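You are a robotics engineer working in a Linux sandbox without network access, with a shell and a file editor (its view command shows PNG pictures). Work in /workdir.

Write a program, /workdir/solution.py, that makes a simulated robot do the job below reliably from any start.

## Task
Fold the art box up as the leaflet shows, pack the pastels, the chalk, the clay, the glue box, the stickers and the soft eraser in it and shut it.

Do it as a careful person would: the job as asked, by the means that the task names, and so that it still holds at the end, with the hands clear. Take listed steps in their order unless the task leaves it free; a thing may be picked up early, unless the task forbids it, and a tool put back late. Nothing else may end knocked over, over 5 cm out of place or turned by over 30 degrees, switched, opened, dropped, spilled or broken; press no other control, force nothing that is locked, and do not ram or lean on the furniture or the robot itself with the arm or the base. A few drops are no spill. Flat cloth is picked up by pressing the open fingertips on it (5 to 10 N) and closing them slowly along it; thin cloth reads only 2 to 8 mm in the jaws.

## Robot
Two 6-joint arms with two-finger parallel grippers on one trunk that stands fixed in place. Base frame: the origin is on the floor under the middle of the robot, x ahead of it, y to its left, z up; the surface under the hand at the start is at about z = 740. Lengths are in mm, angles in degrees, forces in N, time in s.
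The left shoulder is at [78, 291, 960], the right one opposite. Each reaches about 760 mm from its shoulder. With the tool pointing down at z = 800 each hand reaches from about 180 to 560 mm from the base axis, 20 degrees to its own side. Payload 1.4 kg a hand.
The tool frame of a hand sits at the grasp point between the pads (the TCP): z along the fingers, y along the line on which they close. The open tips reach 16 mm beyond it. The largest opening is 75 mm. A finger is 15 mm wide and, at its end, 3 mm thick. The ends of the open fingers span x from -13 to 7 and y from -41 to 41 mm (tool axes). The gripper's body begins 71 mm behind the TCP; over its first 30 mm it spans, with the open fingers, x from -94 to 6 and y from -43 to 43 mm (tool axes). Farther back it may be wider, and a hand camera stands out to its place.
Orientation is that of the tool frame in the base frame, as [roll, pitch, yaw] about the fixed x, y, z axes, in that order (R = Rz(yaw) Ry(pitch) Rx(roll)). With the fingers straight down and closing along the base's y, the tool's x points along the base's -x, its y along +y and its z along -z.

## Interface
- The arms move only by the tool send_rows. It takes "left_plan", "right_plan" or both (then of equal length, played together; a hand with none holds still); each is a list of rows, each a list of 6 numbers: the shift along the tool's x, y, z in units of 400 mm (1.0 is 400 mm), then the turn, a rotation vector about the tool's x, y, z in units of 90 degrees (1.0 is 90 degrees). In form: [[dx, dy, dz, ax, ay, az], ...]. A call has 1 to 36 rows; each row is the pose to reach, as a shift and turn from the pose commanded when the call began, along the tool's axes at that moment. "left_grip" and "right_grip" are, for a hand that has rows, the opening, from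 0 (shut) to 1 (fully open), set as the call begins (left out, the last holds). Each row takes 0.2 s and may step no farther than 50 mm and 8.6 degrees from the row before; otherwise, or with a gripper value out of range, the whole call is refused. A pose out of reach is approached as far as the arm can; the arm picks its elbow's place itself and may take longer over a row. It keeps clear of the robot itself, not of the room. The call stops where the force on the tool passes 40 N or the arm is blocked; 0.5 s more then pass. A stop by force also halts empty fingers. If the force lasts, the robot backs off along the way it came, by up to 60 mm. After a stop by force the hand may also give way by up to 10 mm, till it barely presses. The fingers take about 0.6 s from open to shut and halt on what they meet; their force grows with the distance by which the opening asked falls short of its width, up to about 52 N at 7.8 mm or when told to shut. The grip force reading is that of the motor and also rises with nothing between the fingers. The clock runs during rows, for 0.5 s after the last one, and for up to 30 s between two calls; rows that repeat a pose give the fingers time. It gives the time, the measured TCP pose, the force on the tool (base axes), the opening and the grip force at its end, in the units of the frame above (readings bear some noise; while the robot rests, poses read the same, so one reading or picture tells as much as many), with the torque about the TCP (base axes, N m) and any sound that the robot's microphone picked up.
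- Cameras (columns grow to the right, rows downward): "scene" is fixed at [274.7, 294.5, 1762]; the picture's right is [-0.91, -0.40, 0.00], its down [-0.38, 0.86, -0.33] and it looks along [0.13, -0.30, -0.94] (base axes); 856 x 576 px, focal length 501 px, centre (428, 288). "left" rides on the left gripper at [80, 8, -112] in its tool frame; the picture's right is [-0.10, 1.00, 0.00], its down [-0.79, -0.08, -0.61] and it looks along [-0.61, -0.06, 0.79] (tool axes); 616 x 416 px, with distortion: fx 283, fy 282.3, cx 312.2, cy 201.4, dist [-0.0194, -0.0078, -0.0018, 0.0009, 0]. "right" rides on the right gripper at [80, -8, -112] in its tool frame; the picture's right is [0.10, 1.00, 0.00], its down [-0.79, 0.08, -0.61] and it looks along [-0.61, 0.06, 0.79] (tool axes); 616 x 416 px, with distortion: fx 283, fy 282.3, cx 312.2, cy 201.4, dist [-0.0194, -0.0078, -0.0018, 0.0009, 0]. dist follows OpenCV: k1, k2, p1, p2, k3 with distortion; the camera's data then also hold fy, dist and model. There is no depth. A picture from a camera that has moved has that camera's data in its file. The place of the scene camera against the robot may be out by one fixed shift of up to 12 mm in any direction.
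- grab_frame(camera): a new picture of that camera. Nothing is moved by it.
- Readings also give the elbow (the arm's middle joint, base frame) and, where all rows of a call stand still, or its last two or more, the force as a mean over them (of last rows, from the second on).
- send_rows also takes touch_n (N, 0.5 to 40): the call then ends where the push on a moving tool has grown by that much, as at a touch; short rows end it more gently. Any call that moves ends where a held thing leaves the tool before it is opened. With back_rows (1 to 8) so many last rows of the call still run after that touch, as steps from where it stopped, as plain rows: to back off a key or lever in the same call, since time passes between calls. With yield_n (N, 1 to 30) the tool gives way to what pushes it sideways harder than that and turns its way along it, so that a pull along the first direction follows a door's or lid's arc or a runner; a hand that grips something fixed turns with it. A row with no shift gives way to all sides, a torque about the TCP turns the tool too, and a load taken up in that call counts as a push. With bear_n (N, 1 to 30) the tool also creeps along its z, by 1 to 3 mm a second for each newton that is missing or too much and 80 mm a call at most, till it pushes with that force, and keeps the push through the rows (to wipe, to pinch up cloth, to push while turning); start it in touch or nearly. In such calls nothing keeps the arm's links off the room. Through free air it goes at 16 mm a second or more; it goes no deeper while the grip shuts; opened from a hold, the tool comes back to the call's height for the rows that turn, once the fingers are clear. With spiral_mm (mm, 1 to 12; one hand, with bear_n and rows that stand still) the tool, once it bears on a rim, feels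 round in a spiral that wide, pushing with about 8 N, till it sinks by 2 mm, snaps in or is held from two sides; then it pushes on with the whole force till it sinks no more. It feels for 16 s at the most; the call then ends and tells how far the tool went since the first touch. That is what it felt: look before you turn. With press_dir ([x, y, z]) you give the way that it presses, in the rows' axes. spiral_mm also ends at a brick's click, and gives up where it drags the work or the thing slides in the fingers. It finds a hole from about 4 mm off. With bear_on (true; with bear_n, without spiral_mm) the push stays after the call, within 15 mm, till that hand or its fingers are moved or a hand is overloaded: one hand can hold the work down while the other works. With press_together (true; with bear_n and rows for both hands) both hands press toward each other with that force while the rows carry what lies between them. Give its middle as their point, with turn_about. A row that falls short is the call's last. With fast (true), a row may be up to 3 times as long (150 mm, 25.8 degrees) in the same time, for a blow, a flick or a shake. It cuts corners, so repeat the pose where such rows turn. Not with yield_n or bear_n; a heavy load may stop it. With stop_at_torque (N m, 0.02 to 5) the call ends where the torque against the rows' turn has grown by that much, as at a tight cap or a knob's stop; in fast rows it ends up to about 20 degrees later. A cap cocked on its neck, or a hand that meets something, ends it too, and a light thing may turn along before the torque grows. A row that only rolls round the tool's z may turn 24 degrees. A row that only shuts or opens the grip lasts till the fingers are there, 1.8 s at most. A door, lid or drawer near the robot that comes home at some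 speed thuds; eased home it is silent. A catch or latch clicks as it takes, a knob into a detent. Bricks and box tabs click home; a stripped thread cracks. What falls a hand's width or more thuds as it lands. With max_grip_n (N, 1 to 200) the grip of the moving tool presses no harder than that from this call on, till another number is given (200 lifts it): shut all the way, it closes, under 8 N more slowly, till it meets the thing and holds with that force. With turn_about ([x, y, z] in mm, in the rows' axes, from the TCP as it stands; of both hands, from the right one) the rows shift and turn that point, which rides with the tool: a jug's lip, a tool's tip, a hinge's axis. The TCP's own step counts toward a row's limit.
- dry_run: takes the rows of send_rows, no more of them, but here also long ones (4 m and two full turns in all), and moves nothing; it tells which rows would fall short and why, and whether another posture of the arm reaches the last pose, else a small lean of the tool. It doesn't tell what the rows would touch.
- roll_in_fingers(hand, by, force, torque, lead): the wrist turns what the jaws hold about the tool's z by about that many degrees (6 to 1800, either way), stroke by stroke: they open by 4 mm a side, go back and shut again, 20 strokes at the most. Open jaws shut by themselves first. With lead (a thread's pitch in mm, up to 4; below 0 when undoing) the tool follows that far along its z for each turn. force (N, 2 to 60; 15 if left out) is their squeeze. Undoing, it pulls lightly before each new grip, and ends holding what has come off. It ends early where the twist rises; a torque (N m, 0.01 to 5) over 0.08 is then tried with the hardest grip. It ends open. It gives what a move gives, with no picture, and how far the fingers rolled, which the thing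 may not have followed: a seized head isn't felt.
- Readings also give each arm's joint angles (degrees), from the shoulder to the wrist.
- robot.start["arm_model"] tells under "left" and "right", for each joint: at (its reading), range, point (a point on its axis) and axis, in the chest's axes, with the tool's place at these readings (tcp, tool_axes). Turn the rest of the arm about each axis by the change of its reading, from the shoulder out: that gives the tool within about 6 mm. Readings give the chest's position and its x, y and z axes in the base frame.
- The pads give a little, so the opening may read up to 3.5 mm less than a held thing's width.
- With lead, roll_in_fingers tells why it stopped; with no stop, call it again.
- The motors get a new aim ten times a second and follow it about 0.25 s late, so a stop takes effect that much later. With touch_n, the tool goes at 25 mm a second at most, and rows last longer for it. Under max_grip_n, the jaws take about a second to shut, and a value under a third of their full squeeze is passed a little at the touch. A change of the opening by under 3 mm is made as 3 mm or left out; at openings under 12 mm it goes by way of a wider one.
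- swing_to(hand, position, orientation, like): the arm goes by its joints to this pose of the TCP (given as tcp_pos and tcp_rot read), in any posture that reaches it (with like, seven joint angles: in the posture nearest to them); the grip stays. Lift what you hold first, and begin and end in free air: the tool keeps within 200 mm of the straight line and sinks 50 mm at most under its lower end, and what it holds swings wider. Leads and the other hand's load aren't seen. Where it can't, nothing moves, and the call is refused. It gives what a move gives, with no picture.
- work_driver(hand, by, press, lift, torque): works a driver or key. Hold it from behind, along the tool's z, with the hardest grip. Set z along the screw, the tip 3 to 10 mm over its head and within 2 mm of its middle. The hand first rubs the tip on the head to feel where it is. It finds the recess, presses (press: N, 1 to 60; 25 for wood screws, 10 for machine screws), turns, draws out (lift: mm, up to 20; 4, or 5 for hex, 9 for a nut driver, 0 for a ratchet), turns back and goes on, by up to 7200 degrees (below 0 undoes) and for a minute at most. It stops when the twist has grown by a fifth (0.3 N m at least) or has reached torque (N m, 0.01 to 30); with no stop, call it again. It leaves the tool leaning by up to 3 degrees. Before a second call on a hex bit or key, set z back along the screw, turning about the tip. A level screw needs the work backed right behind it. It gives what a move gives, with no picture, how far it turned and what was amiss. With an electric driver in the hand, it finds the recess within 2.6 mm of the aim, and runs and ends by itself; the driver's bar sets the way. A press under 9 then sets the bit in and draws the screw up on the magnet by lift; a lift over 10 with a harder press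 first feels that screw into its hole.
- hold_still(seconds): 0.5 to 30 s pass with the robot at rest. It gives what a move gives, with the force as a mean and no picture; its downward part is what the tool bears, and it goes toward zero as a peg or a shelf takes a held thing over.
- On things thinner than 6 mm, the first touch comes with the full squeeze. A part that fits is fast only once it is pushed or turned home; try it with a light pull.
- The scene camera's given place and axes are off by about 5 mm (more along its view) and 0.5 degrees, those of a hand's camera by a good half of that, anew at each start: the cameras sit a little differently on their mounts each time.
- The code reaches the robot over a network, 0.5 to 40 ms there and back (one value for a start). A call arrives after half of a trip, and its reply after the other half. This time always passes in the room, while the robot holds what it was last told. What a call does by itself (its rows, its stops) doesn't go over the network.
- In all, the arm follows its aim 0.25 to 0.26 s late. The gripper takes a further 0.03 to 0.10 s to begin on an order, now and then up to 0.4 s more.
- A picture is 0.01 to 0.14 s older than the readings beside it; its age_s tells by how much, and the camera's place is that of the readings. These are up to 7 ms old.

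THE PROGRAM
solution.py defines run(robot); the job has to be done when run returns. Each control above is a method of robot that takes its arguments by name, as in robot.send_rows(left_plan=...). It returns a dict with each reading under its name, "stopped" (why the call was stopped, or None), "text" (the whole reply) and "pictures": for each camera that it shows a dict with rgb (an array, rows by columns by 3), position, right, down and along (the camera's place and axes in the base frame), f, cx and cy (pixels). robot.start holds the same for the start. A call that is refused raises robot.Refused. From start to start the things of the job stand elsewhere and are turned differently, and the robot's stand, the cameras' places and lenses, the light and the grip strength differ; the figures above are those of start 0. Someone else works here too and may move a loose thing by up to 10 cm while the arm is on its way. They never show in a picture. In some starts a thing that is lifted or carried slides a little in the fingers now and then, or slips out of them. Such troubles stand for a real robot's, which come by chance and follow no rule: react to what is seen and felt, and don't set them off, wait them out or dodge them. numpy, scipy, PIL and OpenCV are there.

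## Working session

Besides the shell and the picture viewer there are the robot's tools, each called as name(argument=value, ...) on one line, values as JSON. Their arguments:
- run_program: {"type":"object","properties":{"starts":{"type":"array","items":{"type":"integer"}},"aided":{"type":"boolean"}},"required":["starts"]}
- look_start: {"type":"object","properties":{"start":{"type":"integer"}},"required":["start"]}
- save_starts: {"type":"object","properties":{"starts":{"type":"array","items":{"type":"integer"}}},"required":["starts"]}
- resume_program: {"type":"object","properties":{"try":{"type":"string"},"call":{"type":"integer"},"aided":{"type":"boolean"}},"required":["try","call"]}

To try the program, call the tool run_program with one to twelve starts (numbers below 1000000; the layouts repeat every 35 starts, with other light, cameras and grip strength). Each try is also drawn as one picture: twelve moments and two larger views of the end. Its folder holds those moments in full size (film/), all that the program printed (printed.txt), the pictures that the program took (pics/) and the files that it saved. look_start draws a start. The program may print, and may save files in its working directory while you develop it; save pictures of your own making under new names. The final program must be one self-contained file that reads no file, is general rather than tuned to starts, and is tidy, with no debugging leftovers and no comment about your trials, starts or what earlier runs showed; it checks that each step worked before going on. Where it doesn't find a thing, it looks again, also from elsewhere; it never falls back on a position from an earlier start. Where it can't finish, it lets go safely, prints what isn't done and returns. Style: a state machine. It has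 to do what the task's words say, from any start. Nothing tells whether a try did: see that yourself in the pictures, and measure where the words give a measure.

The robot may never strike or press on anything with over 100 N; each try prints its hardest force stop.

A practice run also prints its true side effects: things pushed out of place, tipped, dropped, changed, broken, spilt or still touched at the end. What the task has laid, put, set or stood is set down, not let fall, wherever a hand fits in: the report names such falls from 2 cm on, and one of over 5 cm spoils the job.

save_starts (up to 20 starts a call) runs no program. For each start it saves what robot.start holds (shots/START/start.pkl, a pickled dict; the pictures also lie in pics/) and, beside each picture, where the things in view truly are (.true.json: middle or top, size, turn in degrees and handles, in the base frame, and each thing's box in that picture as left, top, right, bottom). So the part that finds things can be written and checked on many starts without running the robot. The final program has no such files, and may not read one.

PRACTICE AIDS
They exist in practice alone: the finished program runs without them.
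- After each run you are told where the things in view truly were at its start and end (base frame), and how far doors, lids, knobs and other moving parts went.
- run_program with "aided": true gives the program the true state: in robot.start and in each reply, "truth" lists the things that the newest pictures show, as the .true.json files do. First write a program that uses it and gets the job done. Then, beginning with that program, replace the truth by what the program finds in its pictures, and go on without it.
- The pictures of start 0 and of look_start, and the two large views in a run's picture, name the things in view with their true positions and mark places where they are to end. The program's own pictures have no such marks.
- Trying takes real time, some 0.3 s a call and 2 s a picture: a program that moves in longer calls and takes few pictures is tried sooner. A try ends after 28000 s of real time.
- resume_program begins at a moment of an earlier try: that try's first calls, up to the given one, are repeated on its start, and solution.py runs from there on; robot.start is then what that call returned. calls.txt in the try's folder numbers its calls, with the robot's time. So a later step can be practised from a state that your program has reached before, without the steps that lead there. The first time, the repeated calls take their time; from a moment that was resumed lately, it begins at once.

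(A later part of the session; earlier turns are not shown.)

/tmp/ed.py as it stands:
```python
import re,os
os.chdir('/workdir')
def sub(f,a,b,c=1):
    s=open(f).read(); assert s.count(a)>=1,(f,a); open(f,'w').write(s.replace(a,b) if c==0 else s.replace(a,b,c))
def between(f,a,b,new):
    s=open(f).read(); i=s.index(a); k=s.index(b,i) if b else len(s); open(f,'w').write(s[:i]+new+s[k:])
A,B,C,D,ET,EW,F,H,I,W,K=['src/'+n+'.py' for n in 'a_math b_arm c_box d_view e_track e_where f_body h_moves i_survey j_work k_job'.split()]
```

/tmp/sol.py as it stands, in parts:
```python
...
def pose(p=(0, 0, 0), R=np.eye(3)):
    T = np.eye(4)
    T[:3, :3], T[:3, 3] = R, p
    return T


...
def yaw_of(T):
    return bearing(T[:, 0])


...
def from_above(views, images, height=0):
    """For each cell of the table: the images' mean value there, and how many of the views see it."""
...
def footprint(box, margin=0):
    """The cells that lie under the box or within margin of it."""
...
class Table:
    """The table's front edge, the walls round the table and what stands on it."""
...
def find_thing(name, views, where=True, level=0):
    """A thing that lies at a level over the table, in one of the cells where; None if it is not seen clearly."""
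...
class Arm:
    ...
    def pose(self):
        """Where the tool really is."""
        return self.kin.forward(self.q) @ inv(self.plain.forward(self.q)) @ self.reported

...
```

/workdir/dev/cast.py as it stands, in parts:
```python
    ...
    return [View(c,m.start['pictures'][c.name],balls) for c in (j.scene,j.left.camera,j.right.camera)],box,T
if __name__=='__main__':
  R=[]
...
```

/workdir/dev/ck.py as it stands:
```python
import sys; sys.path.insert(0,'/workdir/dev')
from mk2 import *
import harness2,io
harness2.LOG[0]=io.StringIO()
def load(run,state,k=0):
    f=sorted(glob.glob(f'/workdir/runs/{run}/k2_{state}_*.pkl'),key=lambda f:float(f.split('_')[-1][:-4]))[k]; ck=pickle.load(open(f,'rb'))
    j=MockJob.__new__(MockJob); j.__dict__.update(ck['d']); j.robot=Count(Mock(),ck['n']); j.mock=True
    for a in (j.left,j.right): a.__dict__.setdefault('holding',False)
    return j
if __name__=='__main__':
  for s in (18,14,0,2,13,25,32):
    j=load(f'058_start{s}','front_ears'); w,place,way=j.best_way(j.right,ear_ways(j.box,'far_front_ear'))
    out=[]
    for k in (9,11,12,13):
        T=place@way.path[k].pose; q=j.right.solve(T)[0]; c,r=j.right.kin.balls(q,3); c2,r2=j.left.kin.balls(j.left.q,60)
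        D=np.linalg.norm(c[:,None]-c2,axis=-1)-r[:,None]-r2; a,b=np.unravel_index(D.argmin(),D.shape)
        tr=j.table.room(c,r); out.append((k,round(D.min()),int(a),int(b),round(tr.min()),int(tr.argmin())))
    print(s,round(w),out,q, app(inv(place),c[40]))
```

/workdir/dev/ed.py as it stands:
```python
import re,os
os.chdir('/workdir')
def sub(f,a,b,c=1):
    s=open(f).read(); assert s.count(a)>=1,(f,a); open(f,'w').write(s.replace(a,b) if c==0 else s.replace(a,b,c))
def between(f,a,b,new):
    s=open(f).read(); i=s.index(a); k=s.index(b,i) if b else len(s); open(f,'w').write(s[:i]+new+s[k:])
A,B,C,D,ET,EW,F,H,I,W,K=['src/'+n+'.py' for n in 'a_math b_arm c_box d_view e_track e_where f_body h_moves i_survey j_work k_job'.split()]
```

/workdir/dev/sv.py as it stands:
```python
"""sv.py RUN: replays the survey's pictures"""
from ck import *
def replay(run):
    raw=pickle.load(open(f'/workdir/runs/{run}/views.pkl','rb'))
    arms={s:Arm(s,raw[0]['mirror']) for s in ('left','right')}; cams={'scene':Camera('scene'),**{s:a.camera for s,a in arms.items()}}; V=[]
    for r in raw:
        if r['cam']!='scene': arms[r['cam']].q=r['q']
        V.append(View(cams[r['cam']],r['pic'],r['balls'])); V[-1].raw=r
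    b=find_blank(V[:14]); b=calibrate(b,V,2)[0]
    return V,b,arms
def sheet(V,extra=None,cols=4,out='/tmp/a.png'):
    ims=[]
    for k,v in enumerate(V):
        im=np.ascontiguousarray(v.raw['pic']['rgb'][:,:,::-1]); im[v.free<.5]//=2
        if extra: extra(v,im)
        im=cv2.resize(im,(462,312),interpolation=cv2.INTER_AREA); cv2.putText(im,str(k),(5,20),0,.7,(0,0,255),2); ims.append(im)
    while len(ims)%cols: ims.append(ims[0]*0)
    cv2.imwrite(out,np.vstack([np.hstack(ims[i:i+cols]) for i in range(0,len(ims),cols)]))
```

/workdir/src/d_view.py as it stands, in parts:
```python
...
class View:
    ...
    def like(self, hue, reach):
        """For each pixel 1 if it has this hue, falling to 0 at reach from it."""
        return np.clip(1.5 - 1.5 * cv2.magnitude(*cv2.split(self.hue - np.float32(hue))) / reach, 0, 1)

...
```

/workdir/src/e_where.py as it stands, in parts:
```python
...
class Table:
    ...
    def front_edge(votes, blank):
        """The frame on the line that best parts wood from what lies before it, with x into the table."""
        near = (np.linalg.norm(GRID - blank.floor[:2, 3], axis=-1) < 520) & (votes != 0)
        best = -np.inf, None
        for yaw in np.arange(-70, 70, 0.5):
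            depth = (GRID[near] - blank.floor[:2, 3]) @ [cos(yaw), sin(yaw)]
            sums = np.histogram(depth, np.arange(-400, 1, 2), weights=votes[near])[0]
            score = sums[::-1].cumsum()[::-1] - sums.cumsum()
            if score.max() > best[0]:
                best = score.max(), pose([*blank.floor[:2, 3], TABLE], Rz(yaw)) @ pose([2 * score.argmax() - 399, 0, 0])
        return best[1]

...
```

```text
truly, at the start (base frame, mm): art box middle [413.0, -116.0, 741.0], turned 26.0 degrees; pastels middle [370.0, 312.0, 748.0], turned -41.0 degrees; art box inside top [413.0, -114.0, 743.0], turned 26.0 degrees; chalk middle [500.0, 343.0, 750.0], turned 82.0 degrees; clay middle [652.0, 404.0, 749.0], turned -50.0 degrees; glue box middle [652.0, -415.0, 750.0], turned 164.0 degrees; stickers middle [485.0, -396.0, 750.0], turned 83.0 degrees; soft eraser middle [301.0, -321.0, 748.0], turned 56.0 degrees; art box lid middle [317.0, 83.0, 741.0], turned to -0.0 degrees (shut 90.0, open 0.0); art box left side middle [298.0, -172.0, 741.0], turned to 0.0 degrees (shut 90.0, open 0.0); art box lid flap middle [272.0, 177.0, 741.0], turned to 0.0 degrees (shut 90.0, open 0.0); art box left front ear middle [347.0, -273.0, 741.0], turned to -0.0 degrees (shut 90.0, open 0.0); art box right lid wing middle [421.0, 138.0, 741.0], turned to 0.0 degrees (shut 90.0, open 0.0); art box front wall middle [463.0, -218.0, 741.0], turned to -0.0 degrees (shut 90.0, open 0.0); art box left lid wing middle [210.0, 35.0, 741.0], turned to 0.0 degrees (shut 90.0, open 0.0); art box left back ear middle [249.0, -70.0, 741.0], turned to 0.0 degrees (shut 90.0, open 0.0)
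truly, at the end (base frame, mm): art box middle [403.0, -85.0, 742.0], turned -16.0 degrees; pastels middle [327.0, 358.0, 748.0], turned -90.0 degrees; art box inside top [404.0, -84.0, 743.0], turned -16.0 degrees; chalk middle [500.0, 343.0, 750.0], turned 82.0 degrees; clay middle [652.0, 404.0, 749.0], turned -50.0 degrees; glue box middle [652.0, -415.0, 750.0], turned 164.0 degrees; stickers middle [485.0, -396.0, 750.0], turned 83.0 degrees; soft eraser middle [305.0, -417.0, 748.0], turned 0.0 degrees; art box inner wall middle [356.0, -251.0, 742.0], turned to -0.0 degrees (shut 90.0, open 0.0); art box wall top middle [364.0, -223.0, 742.0], turned to 0.1 degrees (shut 90.0, open 0.0); art box front wall middle [372.0, -194.0, 742.0], turned to 0.2 degrees (shut 90.0, open 0.0); art box left lid wing middle [351.0, 163.0, 742.0], turned to 0.1 degrees (shut 90.0, open 0.0); art box left front ear middle [249.0, -159.0, 742.0], turned to 0.0 degrees (shut 90.0, open 0.0); art box lid flap middle [492.0, 227.0, 742.0], turned to 0.0 degrees (shut 90.0, open 0.0); art box right front ear middle [496.0, -228.0, 742.0], turned to 0.3 degrees (shut 90.0, open 0.0); art box lid middle [464.0, 128.0, 741.0], turned to 0.0 degrees (shut 90.0, open 0.0)
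truly, parts that move: art box lid turns from 90 (shut) to 0 (open) degrees: -0 at the start, -0 to -0 on the way, 0 at the end; art box left side turns from 90 (shut) to 0 (open) degrees: 0 at the start, 0 to 0.8 on the way, 0 at the end; art box lid flap turns from 90 (shut) to 0 (open) degrees: 0 at the start, 0 to 0 on the way, 0 at the end; art box left front ear turns from 90 (shut) to 0 (open) degrees: -0 at the start, -0 to -0 on the way, 0 at the end; art box right lid wing turns from 90 (shut) to 0 (open) degrees: 0 at the start, 0 to 0.1 on the way, 0.1 at the end; art box front wall turns from 90 (shut) to 0 (open) degrees: -0 at the start, -0 to 0.3 on the way, 0.2 at the end; art box left lid wing turns from 90 (shut) to 0 (open) degrees: 0 at the start, 0 to 0.1 on the way, 0.1 at the end; art box left back ear turns from 90 (shut) to 0 (open) degrees: 0 at the start, 0 to 0 on the way, 0 at the end

start 30: the program ran to its end; ended at 894 s after 504 calls; force stops 0; side effects: none; picture: runs/062_start30/film.png
truly, at the start (base frame, mm): art box middle [480.0, 93.0, 741.0], turned 180.0 degrees; pastels middle [323.0, 320.0, 748.0], turned 72.0 degrees; art box inside top [480.0, 91.0, 743.0], turned 180.0 degrees; chalk middle [426.0, 375.0, 750.0], turned -2.0 degrees; clay middle [690.0, 363.0, 749.0], turned -121.0 degrees; glue box middle [331.0, -416.0, 750.0], turned 100.0 degrees; stickers middle [627.0, -324.0, 750.0], turned 29.0 degrees; soft eraser middle [475.0, -385.0, 748.0], turned -62.0 degrees; art box lid flap middle [479.0, -232.0, 741.0], turned to 0.0 degrees (shut 90.0, open 0.0); art box right front ear middle [352.0, 206.0, 741.0], turned to -0.0 degrees (shut 90.0, open 0.0); art box right lid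 wing middle [361.0, -132.0, 741.0], turned to 0.0 degrees (shut 90.0, open 0.0); art box inner wall middle [480.0, 265.0, 741.0], turned to -0.0 degrees (shut 90.0, open 0.0); art box wall top middle [480.0, 236.0, 741.0], turned to -0.0 degrees (shut 90.0, open 0.0); art box front wall middle [480.0, 206.0, 741.0], turned to -0.0 degrees (shut 90.0, open 0.0); art box lid middle [479.0, -128.0, 741.0], turned to 0.0 degrees (shut 90.0, open 0.0)
truly, at the end (base frame, mm): art box middle [369.0, 38.0, 741.0], turned 170.0 degrees; art box inside top [369.0, 37.0, 743.0], turned 170.0 degrees; art box wall top middle [383.0, 121.0, 795.0], turned to 82.2 degrees (shut 90.0, open 0.0); art box front wall middle [384.0, 124.0, 768.0], turned to 89.5 degrees (shut 90.0, open 0.0); art box inner wall middle [382.0, 117.0, 769.0], turned to 96.9 degrees (shut 90.0, open 0.0); art box lid flap middle [382.0, 112.0, 766.0], turned to 85.3 degrees (shut 90.0, open 0.0); art box right side middle [269.0, 55.0, 768.0], turned to 89.7 degrees (shut 90.0, open 0.0); art box right lid wing middle [272.0, 50.0, 771.0], turned to 88.2 degrees (shut 90.0, open 0.0); art box lid middle [368.0, 31.0, 791.0], turned to 94.5 degrees (shut 90.0, open 0.0); art box back wall middle [355.0, -48.0, 768.0], turned to 87.7 degrees (shut 90.0, open 0.0); art box right back ear middle [284.0, -32.0, 768.0], turned to 89.5 degrees (shut 90.0, open 0.0); art box left lid wing middle [465.0, 18.0, 771.0], turned to 88.1 degrees (shut 90.0, open 0.0); art box left side middle [469.0, 21.0, 768.0], turned to 89.7 degrees (shut 90.0, open 0.0)
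truly, parts that move: art box lid flap turns from 90 (shut) to 0 (open) degrees: 0 at the start, 0 to 149.6 on the way, 85.3 at the end; art box right front ear turns from 90 (shut) to 0 (open) degrees: -0 at the start, -78.3 to 145 on the way, 89.6 at the end; art box right lid wing turns from 90 (shut) to 0 (open) degrees: 0 at the start, -0.7 to 150.4 on the way, 88.2 at the end; art box inner wall turns from 90 (shut) to 0 (open) degrees: -0 at the start, -0 to 119.6 on the way, 96.9 at the end; art box wall top turns from 90 (shut) to 0 (open) degrees: -0 at the start, -0 to 97.4 on the way, 82.2 at the end; art box front wall turns from 90 (shut) to 0 (open) degrees: -0 at the start, -0 to 90.5 on the way, 89.5 at the end; art box lid turns from 90 (shut) to 0 (open) degrees: 0 at the start, -1.1 to 94.6 on the way, 94.5 at the end; art box right side turns from 90 (shut) to 0 (open) degrees: 0 at the start, 0 to 161.2 on the way, 89.7 at the end

start 33: the program ran to its end; ended at 873 s after 470 calls; force stops 0; side effects: none; picture: runs/062_start33/film.png
truly, at the start (base frame, mm): art box middle [446.0, -127.0, 741.0], turned 4.0 degrees; pastels middle [627.0, 258.0, 748.0], turned 50.0 degrees; art box inside top [446.0, -125.0, 743.0], turned 4.0 degrees; chalk middle [398.0, 320.0, 750.0], turned 151.0 degrees; clay middle [621.0, 105.0, 749.0], turned -114.0 degrees; glue box middle [328.0, -363.0, 750.0], turned 5.0 degrees; stickers middle [618.0, -516.0, 750.0], turned -19.0 degrees; soft eraser middle [505.0, -418.0, 748.0], turned 90.0 degrees; art box left front ear middle [327.0, -249.0, 741.0], turned to -0.0 degrees (shut 90.0, open 0.0); art box left side middle [318.0, -137.0, 741.0], turned to 0.0 degrees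 (shut 90.0, open 0.0); art box front wall middle [455.0, -240.0, 741.0], turned to -0.0 degrees (shut 90.0, open 0.0); art box wall top middle [457.0, -269.0, 741.0], turned to -0.0 degrees (shut 90.0, open 0.0); art box inner wall middle [460.0, -299.0, 741.0], turned to -0.0 degrees (shut 90.0, open 0.0); art box left back ear middle [310.0, -24.0, 741.0], turned to 0.0 degrees (shut 90.0, open 0.0); art box back wall middle [437.0, -14.0, 741.0], turned to -0.0 degrees (shut 90.0, open 0.0); art box right front ear middle [583.0, -229.0, 741.0], turned to -0.0 degrees (shut 90.0, open 0.0)
truly, at the end (base frame, mm): art box wall top middle [389.0, -119.0, 795.0], turned to 85.7 degrees (shut 90.0, open 0.0); art box front wall middle [390.0, -122.0, 768.0], turned to 89.5 degrees (shut 90.0, open 0.0); art box inner wall middle [388.0, -115.0, 769.0], turned to 93.5 degrees (shut 90.0, open 0.0); art box lid flap middle [388.0, -111.0, 766.0], turned to 85.2 degrees (shut 90.0, open 0.0); art box left side middle [274.0, -55.0, 768.0], turned to 89.7 degrees (shut 90.0, open 0.0); art box back wall middle [358.0, 49.0, 768.0], turned to 87.7 degrees (shut 90.0, open 0.0); art box left lid wing middle [277.0, -50.0, 770.0], turned to 88.1 degrees (shut 90.0, open 0.0); art box lid middle [372.0, -30.0, 791.0], turned to 94.5 degrees (shut 90.0, open 0.0); art box right lid wing middle [469.0, -14.0, 770.0], turned to 88.3 degrees (shut 90.0, open 0.0); art box right side middle [474.0, -18.0, 768.0], turned to 89.7 degrees (shut 90.0, open 0.0)
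truly, parts that move: art box left front ear turns from 90 (shut) to 0 (open) degrees: -0 at the start, -77.3 to 145.4 on the way, 89.6 at the end; art box left side turns from 90 (shut) to 0 (open) degrees: 0 at the start, -0.1 to 160.9 on the way, 89.7 at the end; art box front wall turns from 90 (shut) to 0 (open) degrees: -0 at the start, -0 to 90.5 on the way, 89.5 at the end; art box wall top turns from 90 (shut) to 0 (open) degrees: -0 at the start, -0 to 97.4 on the way, 85.7 at the end; art box inner wall turns from 90 (shut) to 0 (open) degrees: -0 at the start, -0 to 120.4 on the way, 93.5 at the end; art box left back ear turns from 90 (shut) to 0 (open) degrees: 0 at the start, -77.3 to 172 on the way, 90.6 at the end; art box back wall turns from 90 (shut) to 0 (open) degrees: -0 at the start, -2.1 to 90.5 on the way, 87.7 at the end; art box right front ear turns from 90 (shut) to 0 (open) degrees: -0 at the start, -69.5 to 145.3 on the way, 89.6 at the end

start 34: the program ran to its end; ended at 881 s after 499 calls; force stops 0; side effects: none; picture: runs/062_start34/film.png
truly, at the start (base frame, mm): art box middle [525.0, 17.0, 741.0], turned 25.0 degrees; pastels middle [571.0, 425.0, 748.0], turned 91.0 degrees; art box inside top [524.0, 19.0, 743.0], turned 25.0 degrees; chalk middle [699.0, 429.0, 750.0], turned 33.0 degrees; clay middle [635.0, 314.0, 749.0], turned 106.0 degrees; glue box middle [441.0, -227.0, 750.0], turned 79.0 degrees; stickers middle [672.0, -303.0, 750.0], turned -63.0 degrees; soft eraser middle [430.0, -304.0, 748.0], turned -178.0 degrees; art box left side middle [408.0, -37.0, 741.0], turned to 0.0 degrees (shut 90.0, open 0.0); art box left front ear middle [456.0, -139.0, 741.0], turned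 to -0.0 degrees (shut 90.0, open 0.0); art box left back ear middle [361.0, 65.0, 741.0], turned to 0.0 degrees (shut 90.0, open 0.0); art box lid flap middle [387.0, 312.0, 741.0], turned to 0.0 degrees (shut 90.0, open 0.0); art box front wall middle [572.0, -85.0, 741.0], turned to -0.0 degrees (shut 90.0, open 0.0); art box left lid wing middle [323.0, 171.0, 741.0], turned to 0.0 degrees (shut 90.0, open 0.0); art box back wall middle [477.0, 120.0, 741.0], turned to -0.0 degrees (shut 90.0, open 0.0); art box wall top middle [585.0, -113.0, 741.0], turned to -0.0 degrees (shut 90.0, open 0.0)
truly, at the end (base frame, mm): art box inside top [447.0, -35.0, 743.0], turned 10.0 degrees; art box wall top middle [462.0, -119.0, 795.0], turned to 78.2 degrees (shut 90.0, open 0.0); art box front wall middle [462.0, -122.0, 768.0], turned to 89.6 degrees (shut 90.0, open 0.0); art box inner wall middle [461.0, -115.0, 770.0], turned to 100.9 degrees (shut 90.0, open 0.0); art box lid flap middle [460.0, -111.0, 766.0], turned to 85.2 degrees (shut 90.0, open 0.0); art box left side middle [347.0, -54.0, 768.0], turned to 89.7 degrees (shut 90.0, open 0.0); art box left lid wing middle [351.0, -49.0, 770.0], turned to 88.1 degrees (shut 90.0, open 0.0); art box back wall middle [433.0, 50.0, 768.0], turned to 87.7 degrees (shut 90.0, open 0.0); art box lid middle [446.0, -30.0, 791.0], turned to 94.6 degrees (shut 90.0, open 0.0); art box right lid wing middle [543.0, -16.0, 770.0], turned to 88.3 degrees (shut 90.0, open 0.0); art box right side middle [548.0, -20.0, 768.0], turned to 89.7 degrees (shut 90.0, open 0.0)
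truly, parts that move: art box left side turns from 90 (shut) to 0 (open) degrees: 0 at the start, -3.9 to 161.2 on the way, 89.7 at the end; art box left front ear turns from 90 (shut) to 0 (open) degrees: -0 at the start, -78.2 to 145 on the way, 89.6 at the end; art box left back ear turns from 90 (shut) to 0 (open) degrees: 0 at the start, -78.2 to 172 on the way, 89.5 at the end; art box lid flap turns from 90 (shut) to 0 (open) degrees: 0 at the start, 0 to 149.5 on the way, 85.2 at the end; art box front wall turns from 90 (shut) to 0 (open) degrees: -0 at the start, -0 to 90.5 on the way, 89.6 at the end; art box left lid wing turns from 90 (shut) to 0 (open) degrees: 0 at the start, 0 to 149.7 on the way, 88.1 at the end; art box back wall turns from 90 (shut) to 0 (open) degrees: -0 at the start, -2.2 to 90.5 on the way, 87.7 at the end; art box wall top turns from 90 (shut) to 0 (open) degrees: -0 at the start, -0 to 93.9 on the way, 78.2 at the end

start 1: the program ran to its end; ended at 895 s after 480 calls; force stops 0; side effects: none; picture: runs/062_start1/film.png
truly, at the start (base frame, mm): art box middle [451.0, -93.0, 741.0], turned -18.0 degrees; pastels middle [402.0, 380.0, 748.0], turned -176.0 degrees; art box inside top [452.0, -92.0, 743.0], turned -18.0 degrees; chalk middle [520.0, 353.0, 750.0], turned -43.0 degrees; clay middle [404.0, 477.0, 749.0], turned 125.0 degrees; glue box middle [311.0, -371.0, 750.0], turned -176.0 degrees; stickers middle [406.0, -365.0, 750.0], turned 68.0 degrees; soft eraser middle [561.0, -368.0, 748.0], turned -144.0 degrees; art box left front ear middle [294.0, -160.0, 741.0], turned to -0.0 degrees (shut 90.0, open 0.0); art box left side middle [329.0, -53.0, 741.0], turned to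 0.0 degrees (shut 90.0, open 0.0); art box front wall middle [416.0, -201.0, 741.0], turned to -0.0 degrees (shut 90.0, open 0.0); art box wall top middle [406.0, -229.0, 741.0], turned to -0.0 degrees (shut 90.0, open 0.0); art box inner wall middle [397.0, -257.0, 741.0], turned to -0.0 degrees (shut 90.0, open 0.0); art box left back ear middle [365.0, 54.0, 741.0], turned to 0.0 degrees (shut 90.0, open 0.0); art box back wall middle [486.0, 14.0, 741.0], turned to -0.0 degrees (shut 90.0, open 0.0); art box right front ear middle [537.0, -240.0, 741.0], turned to -0.0 degrees (shut 90.0, open 0.0)
truly, at the end (base frame, mm): art box middle [371.0, -39.0, 741.0], turned 10.0 degrees; art box wall top middle [386.0, -121.0, 795.0], turned to 80.0 degrees (shut 90.0, open 0.0); art box front wall middle [387.0, -124.0, 768.0], turned to 89.6 degrees (shut 90.0, open 0.0); art box inner wall middle [386.0, -117.0, 770.0], turned to 99.1 degrees (shut 90.0, open 0.0); art box lid flap middle [385.0, -113.0, 769.0], turned to 86.2 degrees (shut 90.0, open 0.0); art box back wall middle [355.0, 47.0, 768.0], turned to 87.7 degrees (shut 90.0, open 0.0); art box left side middle [271.0, -58.0, 768.0], turned to 89.7 degrees (shut 90.0, open 0.0); art box left lid wing middle [274.0, -53.0, 772.0], turned to 88.1 degrees (shut 90.0, open 0.0); art box lid middle [370.0, -32.0, 793.0], turned to 93.6 degrees (shut 90.0, open 0.0); art box right lid wing middle [466.0, -17.0, 772.0], turned to 88.3 degrees (shut 90.0, open 0.0); art box right side middle [471.0, -21.0, 768.0], turned to 89.7 degrees (shut 90.0, open 0.0)
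truly, parts that move: art box left front ear turns from 90 (shut) to 0 (open) degrees: -0 at the start, -76.2 to 145.4 on the way, 89.6 at the end; art box left side turns from 90 (shut) to 0 (open) degrees: 0 at the start, 0 to 160.6 on the way, 89.7 at the end; art box front wall turns from 90 (shut) to 0 (open) degrees: -0 at the start, -0 to 90.5 on the way, 89.6 at the end; art box wall top turns from 90 (shut) to 0 (open) degrees: -0 at the start, -0 to 97.4 on the way, 80 at the end; art box inner wall turns from 90 (shut) to 0 (open) degrees: -0 at the start, -0 to 120.5 on the way, 99.1 at the end; art box left back ear turns from 90 (shut) to 0 (open) degrees: 0 at the start, -76.2 to 172 on the way, 89.5 at the end; art box back wall turns from 90 (shut) to 0 (open) degrees: -0 at the start, -0.4 to 90.5 on the way, 87.7 at the end; art box right front ear turns from 90 (shut) to 0 (open) degrees: -0 at the start, -54.6 to 145.5 on the way, 89.6 at the end

start 9: the program ran to its end; ended at 915 s after 526 calls; force stops 0; side effects: none; picture: runs/062_start9/film.png
truly, at the start (base frame, mm): art box middle [484.0, -66.0, 741.0], turned -27.0 degrees; pastels middle [411.0, 366.0, 748.0], turned -98.0 degrees; art box inside top [485.0, -64.0, 743.0], turned -27.0 degrees; chalk middle [622.0, 353.0, 750.0], turned -157.0 degrees; clay middle [399.0, 245.0, 749.0], turned -18.0 degrees; glue box middle [431.0, -383.0, 750.0], turned 58.0 degrees; stickers middle [698.0, -311.0, 750.0], turned -88.0 degrees; soft eraser middle [597.0, -404.0, 748.0], turned 5.0 degrees; art box left front ear middle [319.0, -109.0, 741.0], turned to -0.0 degrees (shut 90.0, open 0.0); art box left side middle [370.0, -8.0, 741.0], turned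 to 0.0 degrees (shut 90.0, open 0.0); art box wall top middle [420.0, -194.0, 741.0], turned to -0.0 degrees (shut 90.0, open 0.0); art box front wall middle [434.0, -167.0, 741.0], turned to -0.0 degrees (shut 90.0, open 0.0); art box inner wall middle [407.0, -220.0, 741.0], turned to -0.0 degrees (shut 90.0, open 0.0); art box left back ear middle [420.0, 92.0, 741.0], turned to 0.0 degrees (shut 90.0, open 0.0); art box right front ear middle [548.0, -224.0, 741.0], turned to -0.0 degrees (shut 90.0, open 0.0); art box back wall middle [535.0, 36.0, 741.0], turned to -0.0 degrees (shut 90.0, open 0.0)
truly, at the end (base frame, mm): art box middle [402.0, -40.0, 741.0], turned 9.0 degrees; art box wall top middle [415.0, -122.0, 795.0], turned to 77.7 degrees (shut 90.0, open 0.0); art box front wall middle [416.0, -126.0, 768.0], turned to 89.6 degrees (shut 90.0, open 0.0); art box inner wall middle [415.0, -119.0, 770.0], turned to 101.4 degrees (shut 90.0, open 0.0); art box lid flap middle [414.0, -114.0, 770.0], turned to 86.8 degrees (shut 90.0, open 0.0); art box left side middle [301.0, -57.0, 768.0], turned to 89.7 degrees (shut 90.0, open 0.0); art box left lid wing middle [305.0, -52.0, 773.0], turned to 88.0 degrees (shut 90.0, open 0.0); art box back wall middle [387.0, 46.0, 768.0], turned to 87.6 degrees (shut 90.0, open 0.0); art box lid middle [401.0, -33.0, 794.0], turned to 93.0 degrees (shut 90.0, open 0.0); art box right lid wing middle [497.0, -20.0, 773.0], turned to 88.4 degrees (shut 90.0, open 0.0); art box right side middle [502.0, -23.0, 768.0], turned to 89.7 degrees (shut 90.0, open 0.0)
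truly, parts that move: art box left front ear turns from 90 (shut) to 0 (open) degrees: -0 at the start, -78.4 to 145 on the way, 89.6 at the end; art box left side turns from 90 (shut) to 0 (open) degrees: 0 at the start, 0 to 161.2 on the way, 89.7 at the end; art box wall top turns from 90 (shut) to 0 (open) degrees: -0 at the start, -0 to 91.7 on the way, 77.7 at the end; art box front wall turns from 90 (shut) to 0 (open) degrees: -0 at the start, -0 to 90.5 on the way, 89.6 at the end; art box inner wall turns from 90 (shut) to 0 (open) degrees: -0 at the start, -0 to 119.1 on the way, 101.4 at the end; art box left back ear turns from 90 (shut) to 0 (open) degrees: 0 at the start, -78.4 to 172 on the way, 90.1 at the end; art box right front ear turns from 90 (shut) to 0 (open) degrees: -0 at the start, -73.2 to 145.3 on the way, 89.6 at the end; art box back wall turns from 90 (shut) to 0 (open) degrees: -0 at the start, -2.1 to 90.5 on the way, 87.6 at the end
```

```bash
cd /workdir; for s in 24 5 16; do echo "--- $s"; cut -c1-200 runs/062_start$s/log.txt | head -90; done
```

```text
--- 24
blank [ 503.6 -171.6] -13.4 err [0.6 1.4] 0.6 offsets [ 0.1  0.6  0.   0.1  0.8 -0.3 -0.5 -0.9 -0.  -0.  -0.4] [-0.6 -0.1  0.5 -1.4 -3.  -3.2 -0.1  1.4 -0.4 -0.3  0. ]
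things [('past', (0, 2, 0, 17)), ('glue', (1, 1, -2, 20)), ('stic', (3, 2, 1, 20)), ('chal', (0, 3, -4, 21)), ('clay', (0, 2, 0, 18)), ('soft', (2, 3, 5, 16))]
table [ 440.2 -186.2] 13.0 [(array([-0.2,  1. ,  0. ]), np.float64(704.3351367917685)), (array([ 0.2, -1. ,  0. ]), np.float64(749.2983296059738))]
== plan_work at call 48, 81 s, cpu 27.1
PRINT plan_work: there is no room to fold the box
== recover at call 48, 81 s, cpu 1.1
SNAP 0 look 0.97 [ 504. -172.] -13 err [-0.  -0.3  0.1] tilt 0 
== plan_work at call 52, 94 s, cpu 0.2
PRINT plan_work: there is no room to fold the box
== recover at call 52, 94 s, cpu 0.8
SNAP 1 look 0.97 [ 504. -172.] -13 err [ 0.1 -0.3  0.1] tilt 0 
== plan_work at call 57, 98 s, cpu 0.2
PRINT plan_work: there is no room to fold the box
== recover at call 57, 98 s, cpu 0.8
SNAP 2 look 0.97 [ 504. -172.] -13 err [ 0.1 -0.3  0.1] tilt 0 
== plan_work at call 62, 102 s, cpu 0.2
PRINT plan_work: there is no room to fold the box
== recover at call 62, 102 s, cpu 0.8
SNAP 3 look 0.97 [ 504. -172.] -13 err [ 0.1 -0.3  0.1] tilt 0 
== plan_work at call 67, 105 s, cpu 0.2
PRINT plan_work: there is no room to fold the box
== recover at call 67, 105 s, cpu 0.8
SNAP 4 look 0.97 [ 504. -172.] -13 err [ 0.1 -0.3  0.1] tilt 0 
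== plan_work at call 72, 109 s, cpu 0.2
PRINT Not done: the box is not folded up, nothing is packed and it is not shut.
== None at call 77, 112 s, cpu 0.0
--- 5
blank [386.2 -18. ] 12.3 err [ 0.2 -2. ] 0.3 offsets [-0.3  0.3  0.   1.3 -1.1  2.2 -0.1 -1.  -0.7  0.   0.2] [-0.3 -0.2  0.5 -1.3 -1.3  1.7 -0.1  0.5 -1.1 -0.2  0. ]
things [('past', (2, -2, 1, 17)), ('glue', (0, -3, 0, 20)), ('stic', (-1, -2, 2, 20)), ('chal', (0, -2, -1, 21)), ('clay', (1, -3, -3, 18)), ('soft', (-1, -2, -1, 16))]
table [327.1 -33.3] 14.5 [(array([-0.3,  1. ,  0. ]), np.float64(720.0581367275765)), (array([ 0.3, -1. ,  0. ]), np.float64(621.6112315764883))]
== plan_work at call 48, 80 s, cpu 26.4
PRINT plan_work: there is no room to fold the box
== recover at call 48, 80 s, cpu 1.2
SNAP 0 look 0.93 [386. -18.] 12 err [0.4 0.2 0.3] tilt 0 
== plan_work at call 52, 93 s, cpu 0.2
PRINT plan_work: there is no room to fold the box
== recover at call 52, 93 s, cpu 0.9
SNAP 1 look 0.93 [386. -18.] 12 err [0.5 0.3 0.3] tilt 0 
== plan_work at call 58, 98 s, cpu 0.2
PRINT plan_work: there is no room to fold the box
== recover at call 58, 98 s, cpu 0.9
SNAP 2 look 0.93 [386. -18.] 12 err [0.5 0.3 0.3] tilt 0 
== plan_work at call 63, 102 s, cpu 0.2
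PRINT plan_work: there is no room to fold the box
== recover at call 63, 102 s, cpu 0.9
SNAP 3 look 0.93 [386. -18.] 12 err [0.5 0.3 0.3] tilt 0 
== plan_work at call 68, 105 s, cpu 0.2
PRINT plan_work: there is no room to fold the box
== recover at call 68, 105 s, cpu 0.9
SNAP 4 look 0.93 [386. -18.] 12 err [0.5 0.3 0.3] tilt 0 
== plan_work at call 73, 109 s, cpu 0.2
PRINT Not done: the box is not folded up, nothing is packed and it is not shut.
== None at call 78, 112 s, cpu 0.0
--- 16
blank [ 414.  -116.6] 26.1 err [ 1.  -0.6] 0.1 offsets [ 0.1  0.1 -0.2 -3.   1.4  0.6 -1.  -2.4 -0.6 -0.1 -0. ] [-0.6 -0.2  0.4 -3.6 -1.9 -0.7  1.2  2.1  0.3 -0.1  0.3]
things [('past', (-1, -2, 0, 17)), ('glue', (3, -3, -8, 20)), ('stic', (2, -1, 1, 20)), ('chal', (-1, 1, -1, 21)), ('clay', (-1, -1, 2, 18)), ('soft', (1, -1, 0, 16))]
table [ 257. -118.] 0.5 [(array([ 0., -1.,  0.]), np.float64(531.1403683404021))]
== plan_work at call 48, 80 s, cpu 28.6
work 3.7 [400. -82.] -20 ['pastels', 'soft eraser'] 0
  found pastels [370.4 309.2 748.5] err [ 1.9 -1.9  0.5] 0 (92, 54, 17) tilt 0
  pick pastels left [1.9 0.3]
  at pastels: l tip [147.6 402.3   2.6] err [ 1.5 -0.7  1. ] [-0.1 -0.1  0.1] F [ 0.4  0.4 -0.1] w 74.9
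  lifted: l tip [146.9 402.1  38.3] err [-1.3  0.5 -3.3] [ 0.1  0.4 -0.1] F [ 0.3 -0.1 -1.5] w 53.2
  put: l tip [131.2 464.4   1.7] err [-2.8 -1.3  0.1] [-0.1  0.3 -0.1] F [-0.9  0.1  2.6] w 53.2
  found pastels [326.  355.3 748.5] err [ 0.8 -1.5  0.5] 0 (92, 54, 17) tilt 0
  put pastels [6.2 0.2]
  found soft eraser [ 303.  -320.7  748. ] err [0.1 1.6 0. ] 0 (60, 26, 16) tilt 0
  pick soft eraser right [1.5 0.2]
  at soft eraser: r tip [-188.8 -134.5    3.5] err [ 0.7 -0.1  1.9] [ 0.  -0.1  0. ] F [-0.7 -0.1 -0.6] w 52.1
  lifted: r tip [-191.3 -134.3   39.1] err [-1.8  0.1 -2.5] [ 0.   0.2 -0.1] F [ 0.6  0.1 -0.8] w 24.7
  put: r tip [-227.5 -225.3    2.1] err [-0.8  1.5  0.5] [ 0.3 -0.2  0.2] F [-0.1  1.   2.7] w 24.7
  found soft eraser [ 307.4 -417.8  748. ] err [-0.1  0.5  0. ] 1 (60, 26, 16) tilt 0
  put soft eraser [3.5 0.6]
== drag_blank at call 79, 135 s, cpu 2.3
SNAP 0 look 0.95 [ 414. -117.] 26 err [ 0.1 -0.1  0. ] tilt 0 
drag 9 2 [402. -86.] -14
  poked: l tip [ -3.7 288.8   3.5] err [-3.7  8.8  0.9] [1.6 0.9 0.1] F [-0.6  1.6 13.1] w 0.0
  poked: r tip [  -1.4 -115.3    2.7] err [-1.4 -0.3  1.3] [ 0.1  0.3 -0.1] F [-2.1  0.3  9.1] w 0.0
  OFF left [39.8  7.1] call 92 [14.4 51.1 82.3 39.1 88.5 -1.3] [13.8 54.3 82.2 29.2 89.8 -1.7]
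  drawn: l tip [192.3 241.8   2.9] err [-25.8  22.1   0.2] [4.7 5.2 0. ] F [-5.4  3.7 11.8] w 0.0
  drawn: r tip [-75.7 -37.9   3.8] err [10.  -5.1  2.4] [-0.9 -2.  -0.1] F [ 3.9 -1.8  9.4] w 0.0
SNAP 1 look 0.95 [ 407. -102.] -6 err [-0.1  0.1 -0. ] tilt 0 
== drag_blank at call 93, 158 s, cpu 0.8
SNAP 2 look 0.95 [ 406. -102.] -6 err [-0.8 -0.3 -0.1] tilt 0 
drag 9 2 [400. -82.] -20
  poked: l tip [ -7.2 282.4   3.4] err [-7.2  2.4  0.7] [ 0.5  1.4 -0. ] F [-2.1 -0.1 11.9] w 0.0
  poked: r tip [   0.2 -116.7    3. ] err [ 0.2 -1.7  1.6] [-0.   0.1 -0.5] F [-2.3 -1.1 11.9] w 0.0
  OFF left [40.2  6.9] call 107 [14.1 50.4 83.8 37.8 88.  -1.5] [13.7 53.8 83.6 27.8 89.4 -1.7]
  OFF right [41.7  7.9] call 107 [ 21.7  39.  106.4  36.9  93.4  -0.4] [ 22.8  41.6 108.7  38.   88.1   1.2]
  drawn: l tip [ 44.1 294.1   2.7] err [-31.7   3.4   0.3] [ 0.7  6.4 -0.3] F [-6.6  0.6 12.3] w 0.0
  drawn: r tip [-32.8 -88.1   3.7] err [12.2 -2.7  2.1] [-0.7 -2.2  0.3] F [ 4.4 -3.  10.6] w 0.0
SNAP 3 look 0.94 [405. -90.] -14 err [ 0.1 -0.8 -0.6] tilt 0 
== drag_blank at call 108, 179 s, cpu 0.8
SNAP 4 look 0.95 [404. -89.] -14 err [-0.5 -0.8 -0.6] tilt 0 
== hook_side at call 113, 183 s, cpu 0.2
plan 7
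  side: l tip [-89.4  16.7 111.7] err [ 1.1 -0.6  2. ] [-0.1 -0.1 -0.3] F [-0.1  1.3  0.2] w 0.0
PRINT hook_side: the near side is not in the jaws
== recover at call 125, 209 s, cpu 0.1
SNAP 5 near far 0.95 [404. -89.] -15 err [-0.2 -0.9 -0. ] tilt 0 far=-0? near=0?
SNAP 6 near far 0.95 [404. -88.] -15 err [-0.4 -0.2 -0.3] tilt 0 far=-0 near=0
  evidence [[65.0, 66.0], [84.0, 87.0]]
== drag_blank at call 135, 228 s, cpu 0.6
SNAP 7 look 0.95 [404. -88.] -15 err [-0.2 -0.8 -0. ] tilt 0 
== hook_side at call 139, 232 s, cpu 0.2
plan 7
  side: l tip [-90.3  15.6 110.4] err [ 1.1 -0.2  2.2] [-0.2 -0.2 -0.1] F [-0.   0.  -0.5] w 0.0
PRINT hook_side: the near side is not in the jaws
== recover at call 151, 258 s, cpu 0.1
SNAP 8 near far 0.95 [404. -88.] -15 err [-0.6 -0.4 -0.3] tilt 0 far=-0? near=-0?
SNAP 9 near far 0.96 [404. -88.] -15 err [-0.6 -0.5 -0. ] tilt 0 far=-0 near=-0
  evidence [[63.0, 64.0], [86.0, 89.0]]
== drag_blank at call 161, 277 s, cpu 0.7
SNAP 10 look 0.95 [404. -88.] -15 err [-0.5 -0.4 -0.3] tilt 0 
== hook_side at call 165, 280 s, cpu 0.2
plan 7
  side: l tip [-88.9  17.5 111.3] err [ 1.  -0.2  2.7] [-0.2 -0.  -0.3] F [-0.3  0.7  0. ] w 0.0
PRINT hook_side: the near side is not in the jaws
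== recover at call 177, 306 s, cpu 0.1
SNAP 11 near far 0.95 [404. -87.] -15 err [-0.5 -0.4  0.3] tilt 0 far=-0? near=-0?
SNAP 12 near far 0.95 [404. -87.] -15 err [-0.5 -0.6 -0.2] tilt 0 far=-0 near=-0
  evidence [[63.0, 65.0], [86.0, 89.0]]
== drag_blank at call 187, 325 s, cpu 0.7
SNAP 13 look 0.95 [404. -87.] -15 err [-0.5 -0.4  0.3] tilt 0 
== hook_side at call 191, 328 s, cpu 0.2
plan 7
  side: l tip [-90.3  16.4 110.4] err [0.  0.3 0.9] [-0.1  0.  -0.2] F [ 0.5  0.5 -0.3] w 0.0
PRINT hook_side: the near side is not in the jaws
== recover at call 203, 354 s, cpu 0.1
SNAP 14 near far 0.95 [404. -87.] -16 err [-0.7 -1.1  0.2] tilt 0 far=-0? near=-0?
SNAP 15 near far 0.95 [404. -86.] -16 err [-0.5 -0.4 -0.1] tilt 0 far=-0 near=-0
  evidence [[64.0, 65.0], [86.0, 89.0]]
== drag_blank at call 213, 373 s, cpu 0.6
SNAP 16 look 0.95 [404. -86.] -16 err [-0.6 -0.9  0.2] tilt 0 
== hook_side at call 217, 376 s, cpu 0.2
plan 7
  side: l tip [-89.   16.2 110.2] err [1.5 0.5 2.2] [-0.1 -0.3 -0.1] F [-0.5  0.2  0.9] w 0.0
PRINT hook_side: the near side is not in the jaws
== recover at call 229, 402 s, cpu 0.1
SNAP 17 near far 0.95 [403. -86.] -16 err [-0.1 -0.8  0.1] tilt 0 far=-0? near=-0?
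SNAP 18 near far 0.96 [403. -86.] -16 err [-0.6 -0.5 -0.1] tilt 0 far=-0 near=-0
  evidence [[65.0, 66.0], [86.0, 89.0]]
== drag_blank at call 239, 422 s, cpu 0.6
SNAP 19 look 0.95 [403. -86.] -16 err [-0.2 -0.8  0.1] tilt 0 
```

```bash
cd /workdir/dev; cat > tb.py <<'EOF'
"""tb.py RUN...: the wood map of a survey"""
from sv import *
def maps(run):
    V,b,arms=replay(run)
    print(run,{v.camera.name:v.camera.wood.round(2).tolist() for v in V})
    ims=[]
    rgb=np.dstack([from_above(V,[v.raw['pic']['rgb'][...,k].astype(np.float32) for v in V])[0] for k in (2,1,0)])
    ims.append(rgb.clip(0,255).astype(np.uint8))
    for name in ('scene','left','right'):
        W=[v for v in V if v.camera.name==name]
        wood,seen=from_above(W,[v.like((0,0),.15) for v in W]); ims.append(np.dstack([wood*255,wood*255,np.where(seen>.3,wood*255,90)]).astype(np.uint8))
    t=Table(V,b,[]); print(t.pose[:2,3],yaw_of(t.pose),t.walls)
    return np.hstack([im[::-1,::-1] for im in ims]),V
if __name__=='__main__':
    cv2.imwrite('/tmp/a.png',np.vstack([maps(r)[0] for r in sys.argv[1:]]))
EOF
python3 tb.py 062_start24 062_start5 062_start1
```

```text
062_start24 {'left': [0.22, -0.41], 'right': [0.22, -0.42], 'scene': [0.23, -0.42]}
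[ 434.1 -186.3] 12.0 [(array([-0.2,  1. ,  0. ]), np.float64(713.8772032034635)), (array([ 0.2, -1. ,  0. ]), np.float64(736.9322756413717))]
062_start5 {'left': [0.19, -0.3], 'right': [0.18, -0.29], 'scene': [0.19, -0.29]}
[321.  -33.6] 13.499999999999998 [(array([-0.2,  1. ,  0. ]), np.float64(727.5552431634703)), (array([ 0.2, -1. ,  0. ]), np.float64(608.9331772015148))]
062_start1 {'left': [0.23, -0.36], 'right': [0.25, -0.39], 'scene': [0.24, -0.38]}
[257.7 -88.8] 0.0 [(array([ 0., -1.,  0.]), np.float64(472.0))]
```

View /tmp/a.png

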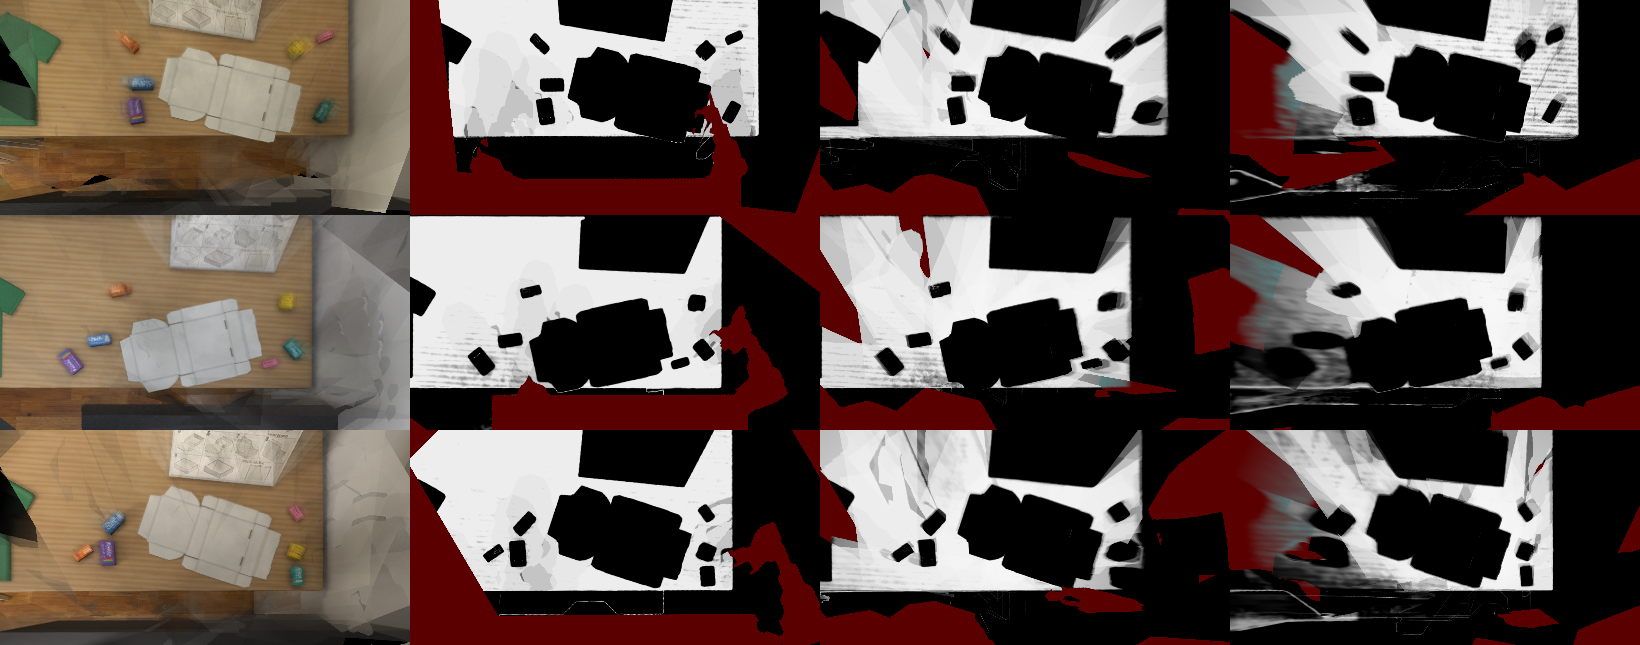

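```bash
cd /workdir/dev; ls ../runs/*/views.pkl | tr '\n' ' '; cat > /tmp/e.py <<'EOF'
import sys; sys.path.insert(0,'/workdir/dev')
from ed import *
sub(EW,"sums = np.histogram(depth, np.arange(-400, 1, 2), weights=votes[near])[0]","sums = np.histogram(np.clip(depth, -400, 0), np.arange(-400, 1, 2), weights=votes[near])[0]")
EOF
python3 /tmp/e.py; cat > tb2.py <<'EOF'
from sv import *
import multiprocessing
def one(run):
    try: V,b,arms=replay(run)
    except Exception as e: return run,repr(e)
    th={n:find_thing(n,V,~footprint(b)) for n in THINGS}
    t=Table(V,b,[x for x in th.values() if x]); return run,[n for n in th if not th[n]],t.pose[:2,3].round(),yaw_of(t.pose),[(w[:2].round(1).tolist(),round(e)) for w,e in t.walls]
if __name__=='__main__':
  with multiprocessing.Pool(2) as p:
    for r in p.imap(one,sys.argv[1:]): print(*r,flush=True)
EOF
time python3 tb2.py $(cd ../runs; ls -d 058* 059* 060* 062*) 
```

```text
../runs/038_start14/views.pkl ../runs/038_start25/views.pkl ../runs/038_start8/views.pkl ../runs/039_start0/views.pkl ../runs/039_start1/views.pkl ../runs/039_start14/views.pkl ../runs/039_start2/views.pkl ../runs/039_start25/views.pkl ../runs/039_start8/views.pkl ../runs/041_start1/views.pkl ../runs/041_start2/views.pkl ../runs/042_start2/views.pkl ../runs/043_start2/views.pkl ../runs/045_start1/views.pkl ../runs/045_start12/views.pkl ../runs/045_start14/views.pkl ../runs/045_start30/views.pkl ../runs/046_start1/views.pkl ../runs/046_start12/views.pkl ../runs/052_start1/views.pkl ../runs/052_start12/views.pkl ../runs/058_start0/views.pkl ../runs/058_start13/views.pkl ../runs/058_start14/views.pkl ../runs/058_start18/views.pkl ../runs/058_start2/views.pkl ../runs/058_start22/views.pkl ../runs/058_start25/views.pkl ../runs/058_start3/views.pkl ../runs/058_start30/views.pkl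 ../runs/058_start32/views.pkl ../runs/058_start5/views.pkl ../runs/058_start6/views.pkl ../runs/060_start0/views.pkl ../runs/060_start10/views.pkl ../runs/060_start3/views.pkl ../runs/060_start33/views.pkl ../runs/062_start1/views.pkl ../runs/062_start11/views.pkl ../runs/062_start16/views.pkl ../runs/062_start19/views.pkl ../runs/062_start21/views.pkl ../runs/062_start24/views.pkl ../runs/062_start30/views.pkl ../runs/062_start33/views.pkl ../runs/062_start34/views.pkl ../runs/062_start5/views.pkl ../runs/062_start8/views.pkl ../runs/062_start9/views.pkl 058_start0 [] [305. -44.] 0.0 [([0.0, -1.0], 472)]
058_start13 [] [ 305. -110.] 0.0 [([0.0, -1.0], 528)]
058_start14 [] [255.  -5.] 0.0 [([0.0, -1.0], 472)]
058_start18 [] [255.  58.] 0.5 [([0.0, -1.0], 430)]
058_start2 [] [258. -88.] 0.0 [([0.0, -1.0], 524)]
058_start22 [] [ 206. -100.] 0.0 [([0.0, -1.0], 580)]
058_start25 [] [ 458. -113.] 24.000000000000004 [([-0.4, 0.9], 620), ([0.4, -0.9], 829)]
058_start3 [] [208. -68.] 0.5 [([0.0, -1.0], 483)]
058_start30 [] [254. -93.] 0.0 [([0.0, 1.0], 528)]
058_start32 [] [257.  35.] 0.5 [([0.0, -1.0], 432)]
058_start5 [] [332. -33.] 15.5 [([-0.3, 1.0], 712), ([0.3, -1.0], 634)]
058_start6 [] [361. -78.] 22.0 [([-0.4, 0.9], 659), ([0.4, -0.9], 751)]
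059_start10 FileNotFoundError(2, 'No such file or directory')
059_start14 FileNotFoundError(2, 'No such file or directory')
059_start3 FileNotFoundError(2, 'No such file or directory')
060_start0 [] [307. -44.] 0.0 [([0.0, -1.0], 472)]
060_start10 [] [ 205. -156.] 0.0 [([0.0, -1.0], 576)]
060_start3 [] [208. -68.] 0.5 [([0.0, -1.0], 483)]
060_start33 [] [ 255. -127.] 0.0 [([0.0, -1.0], 576)]
062_start1 [] [450. -89.] 29.000000000000004 [([-0.5, 0.9], 574), ([0.5, -0.9], 828)]
062_start11 [] [ 497. -117.] 29.500000000000004 [([-0.5, 0.9], 543), ([0.5, -0.9], 833)]
062_start16 [] [ 411. -118.] 20.5 [([-0.4, 0.9], 659), ([0.4, -0.9], 787)]
062_start19 [] [ 306. -105.] 0.0 [([0.0, -1.0], 576)]
062_start21 [] [ 258. -103.] 0.0 [([0.0, -1.0], 532)]
062_start24 [] [ 442. -187.] 14.0 [([-0.2, 1.0], 695), ([0.2, -1.0], 762)]
062_start30 [] [254. -93.] 0.0 [([0.0, 1.0], 528)]
062_start33 [] [ 255. -127.] 0.0 [([0.0, -1.0], 576)]
062_start34 [] [355.  16.] 0.0 [([0.0, -1.0], 428)]
062_start5 [] [333. -33.] 15.5 [([-0.3, 1.0], 712), ([0.3, -1.0], 634)]
062_start8 [] [207.  87.] 0.0 [([0.0, 1.0], 572)]
062_start9 [] [305. -68.] 0.5 [([0.0, -1.0], 482)]
real	5m52.356s
user	10m54.575s
sys	0m42.228s
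```

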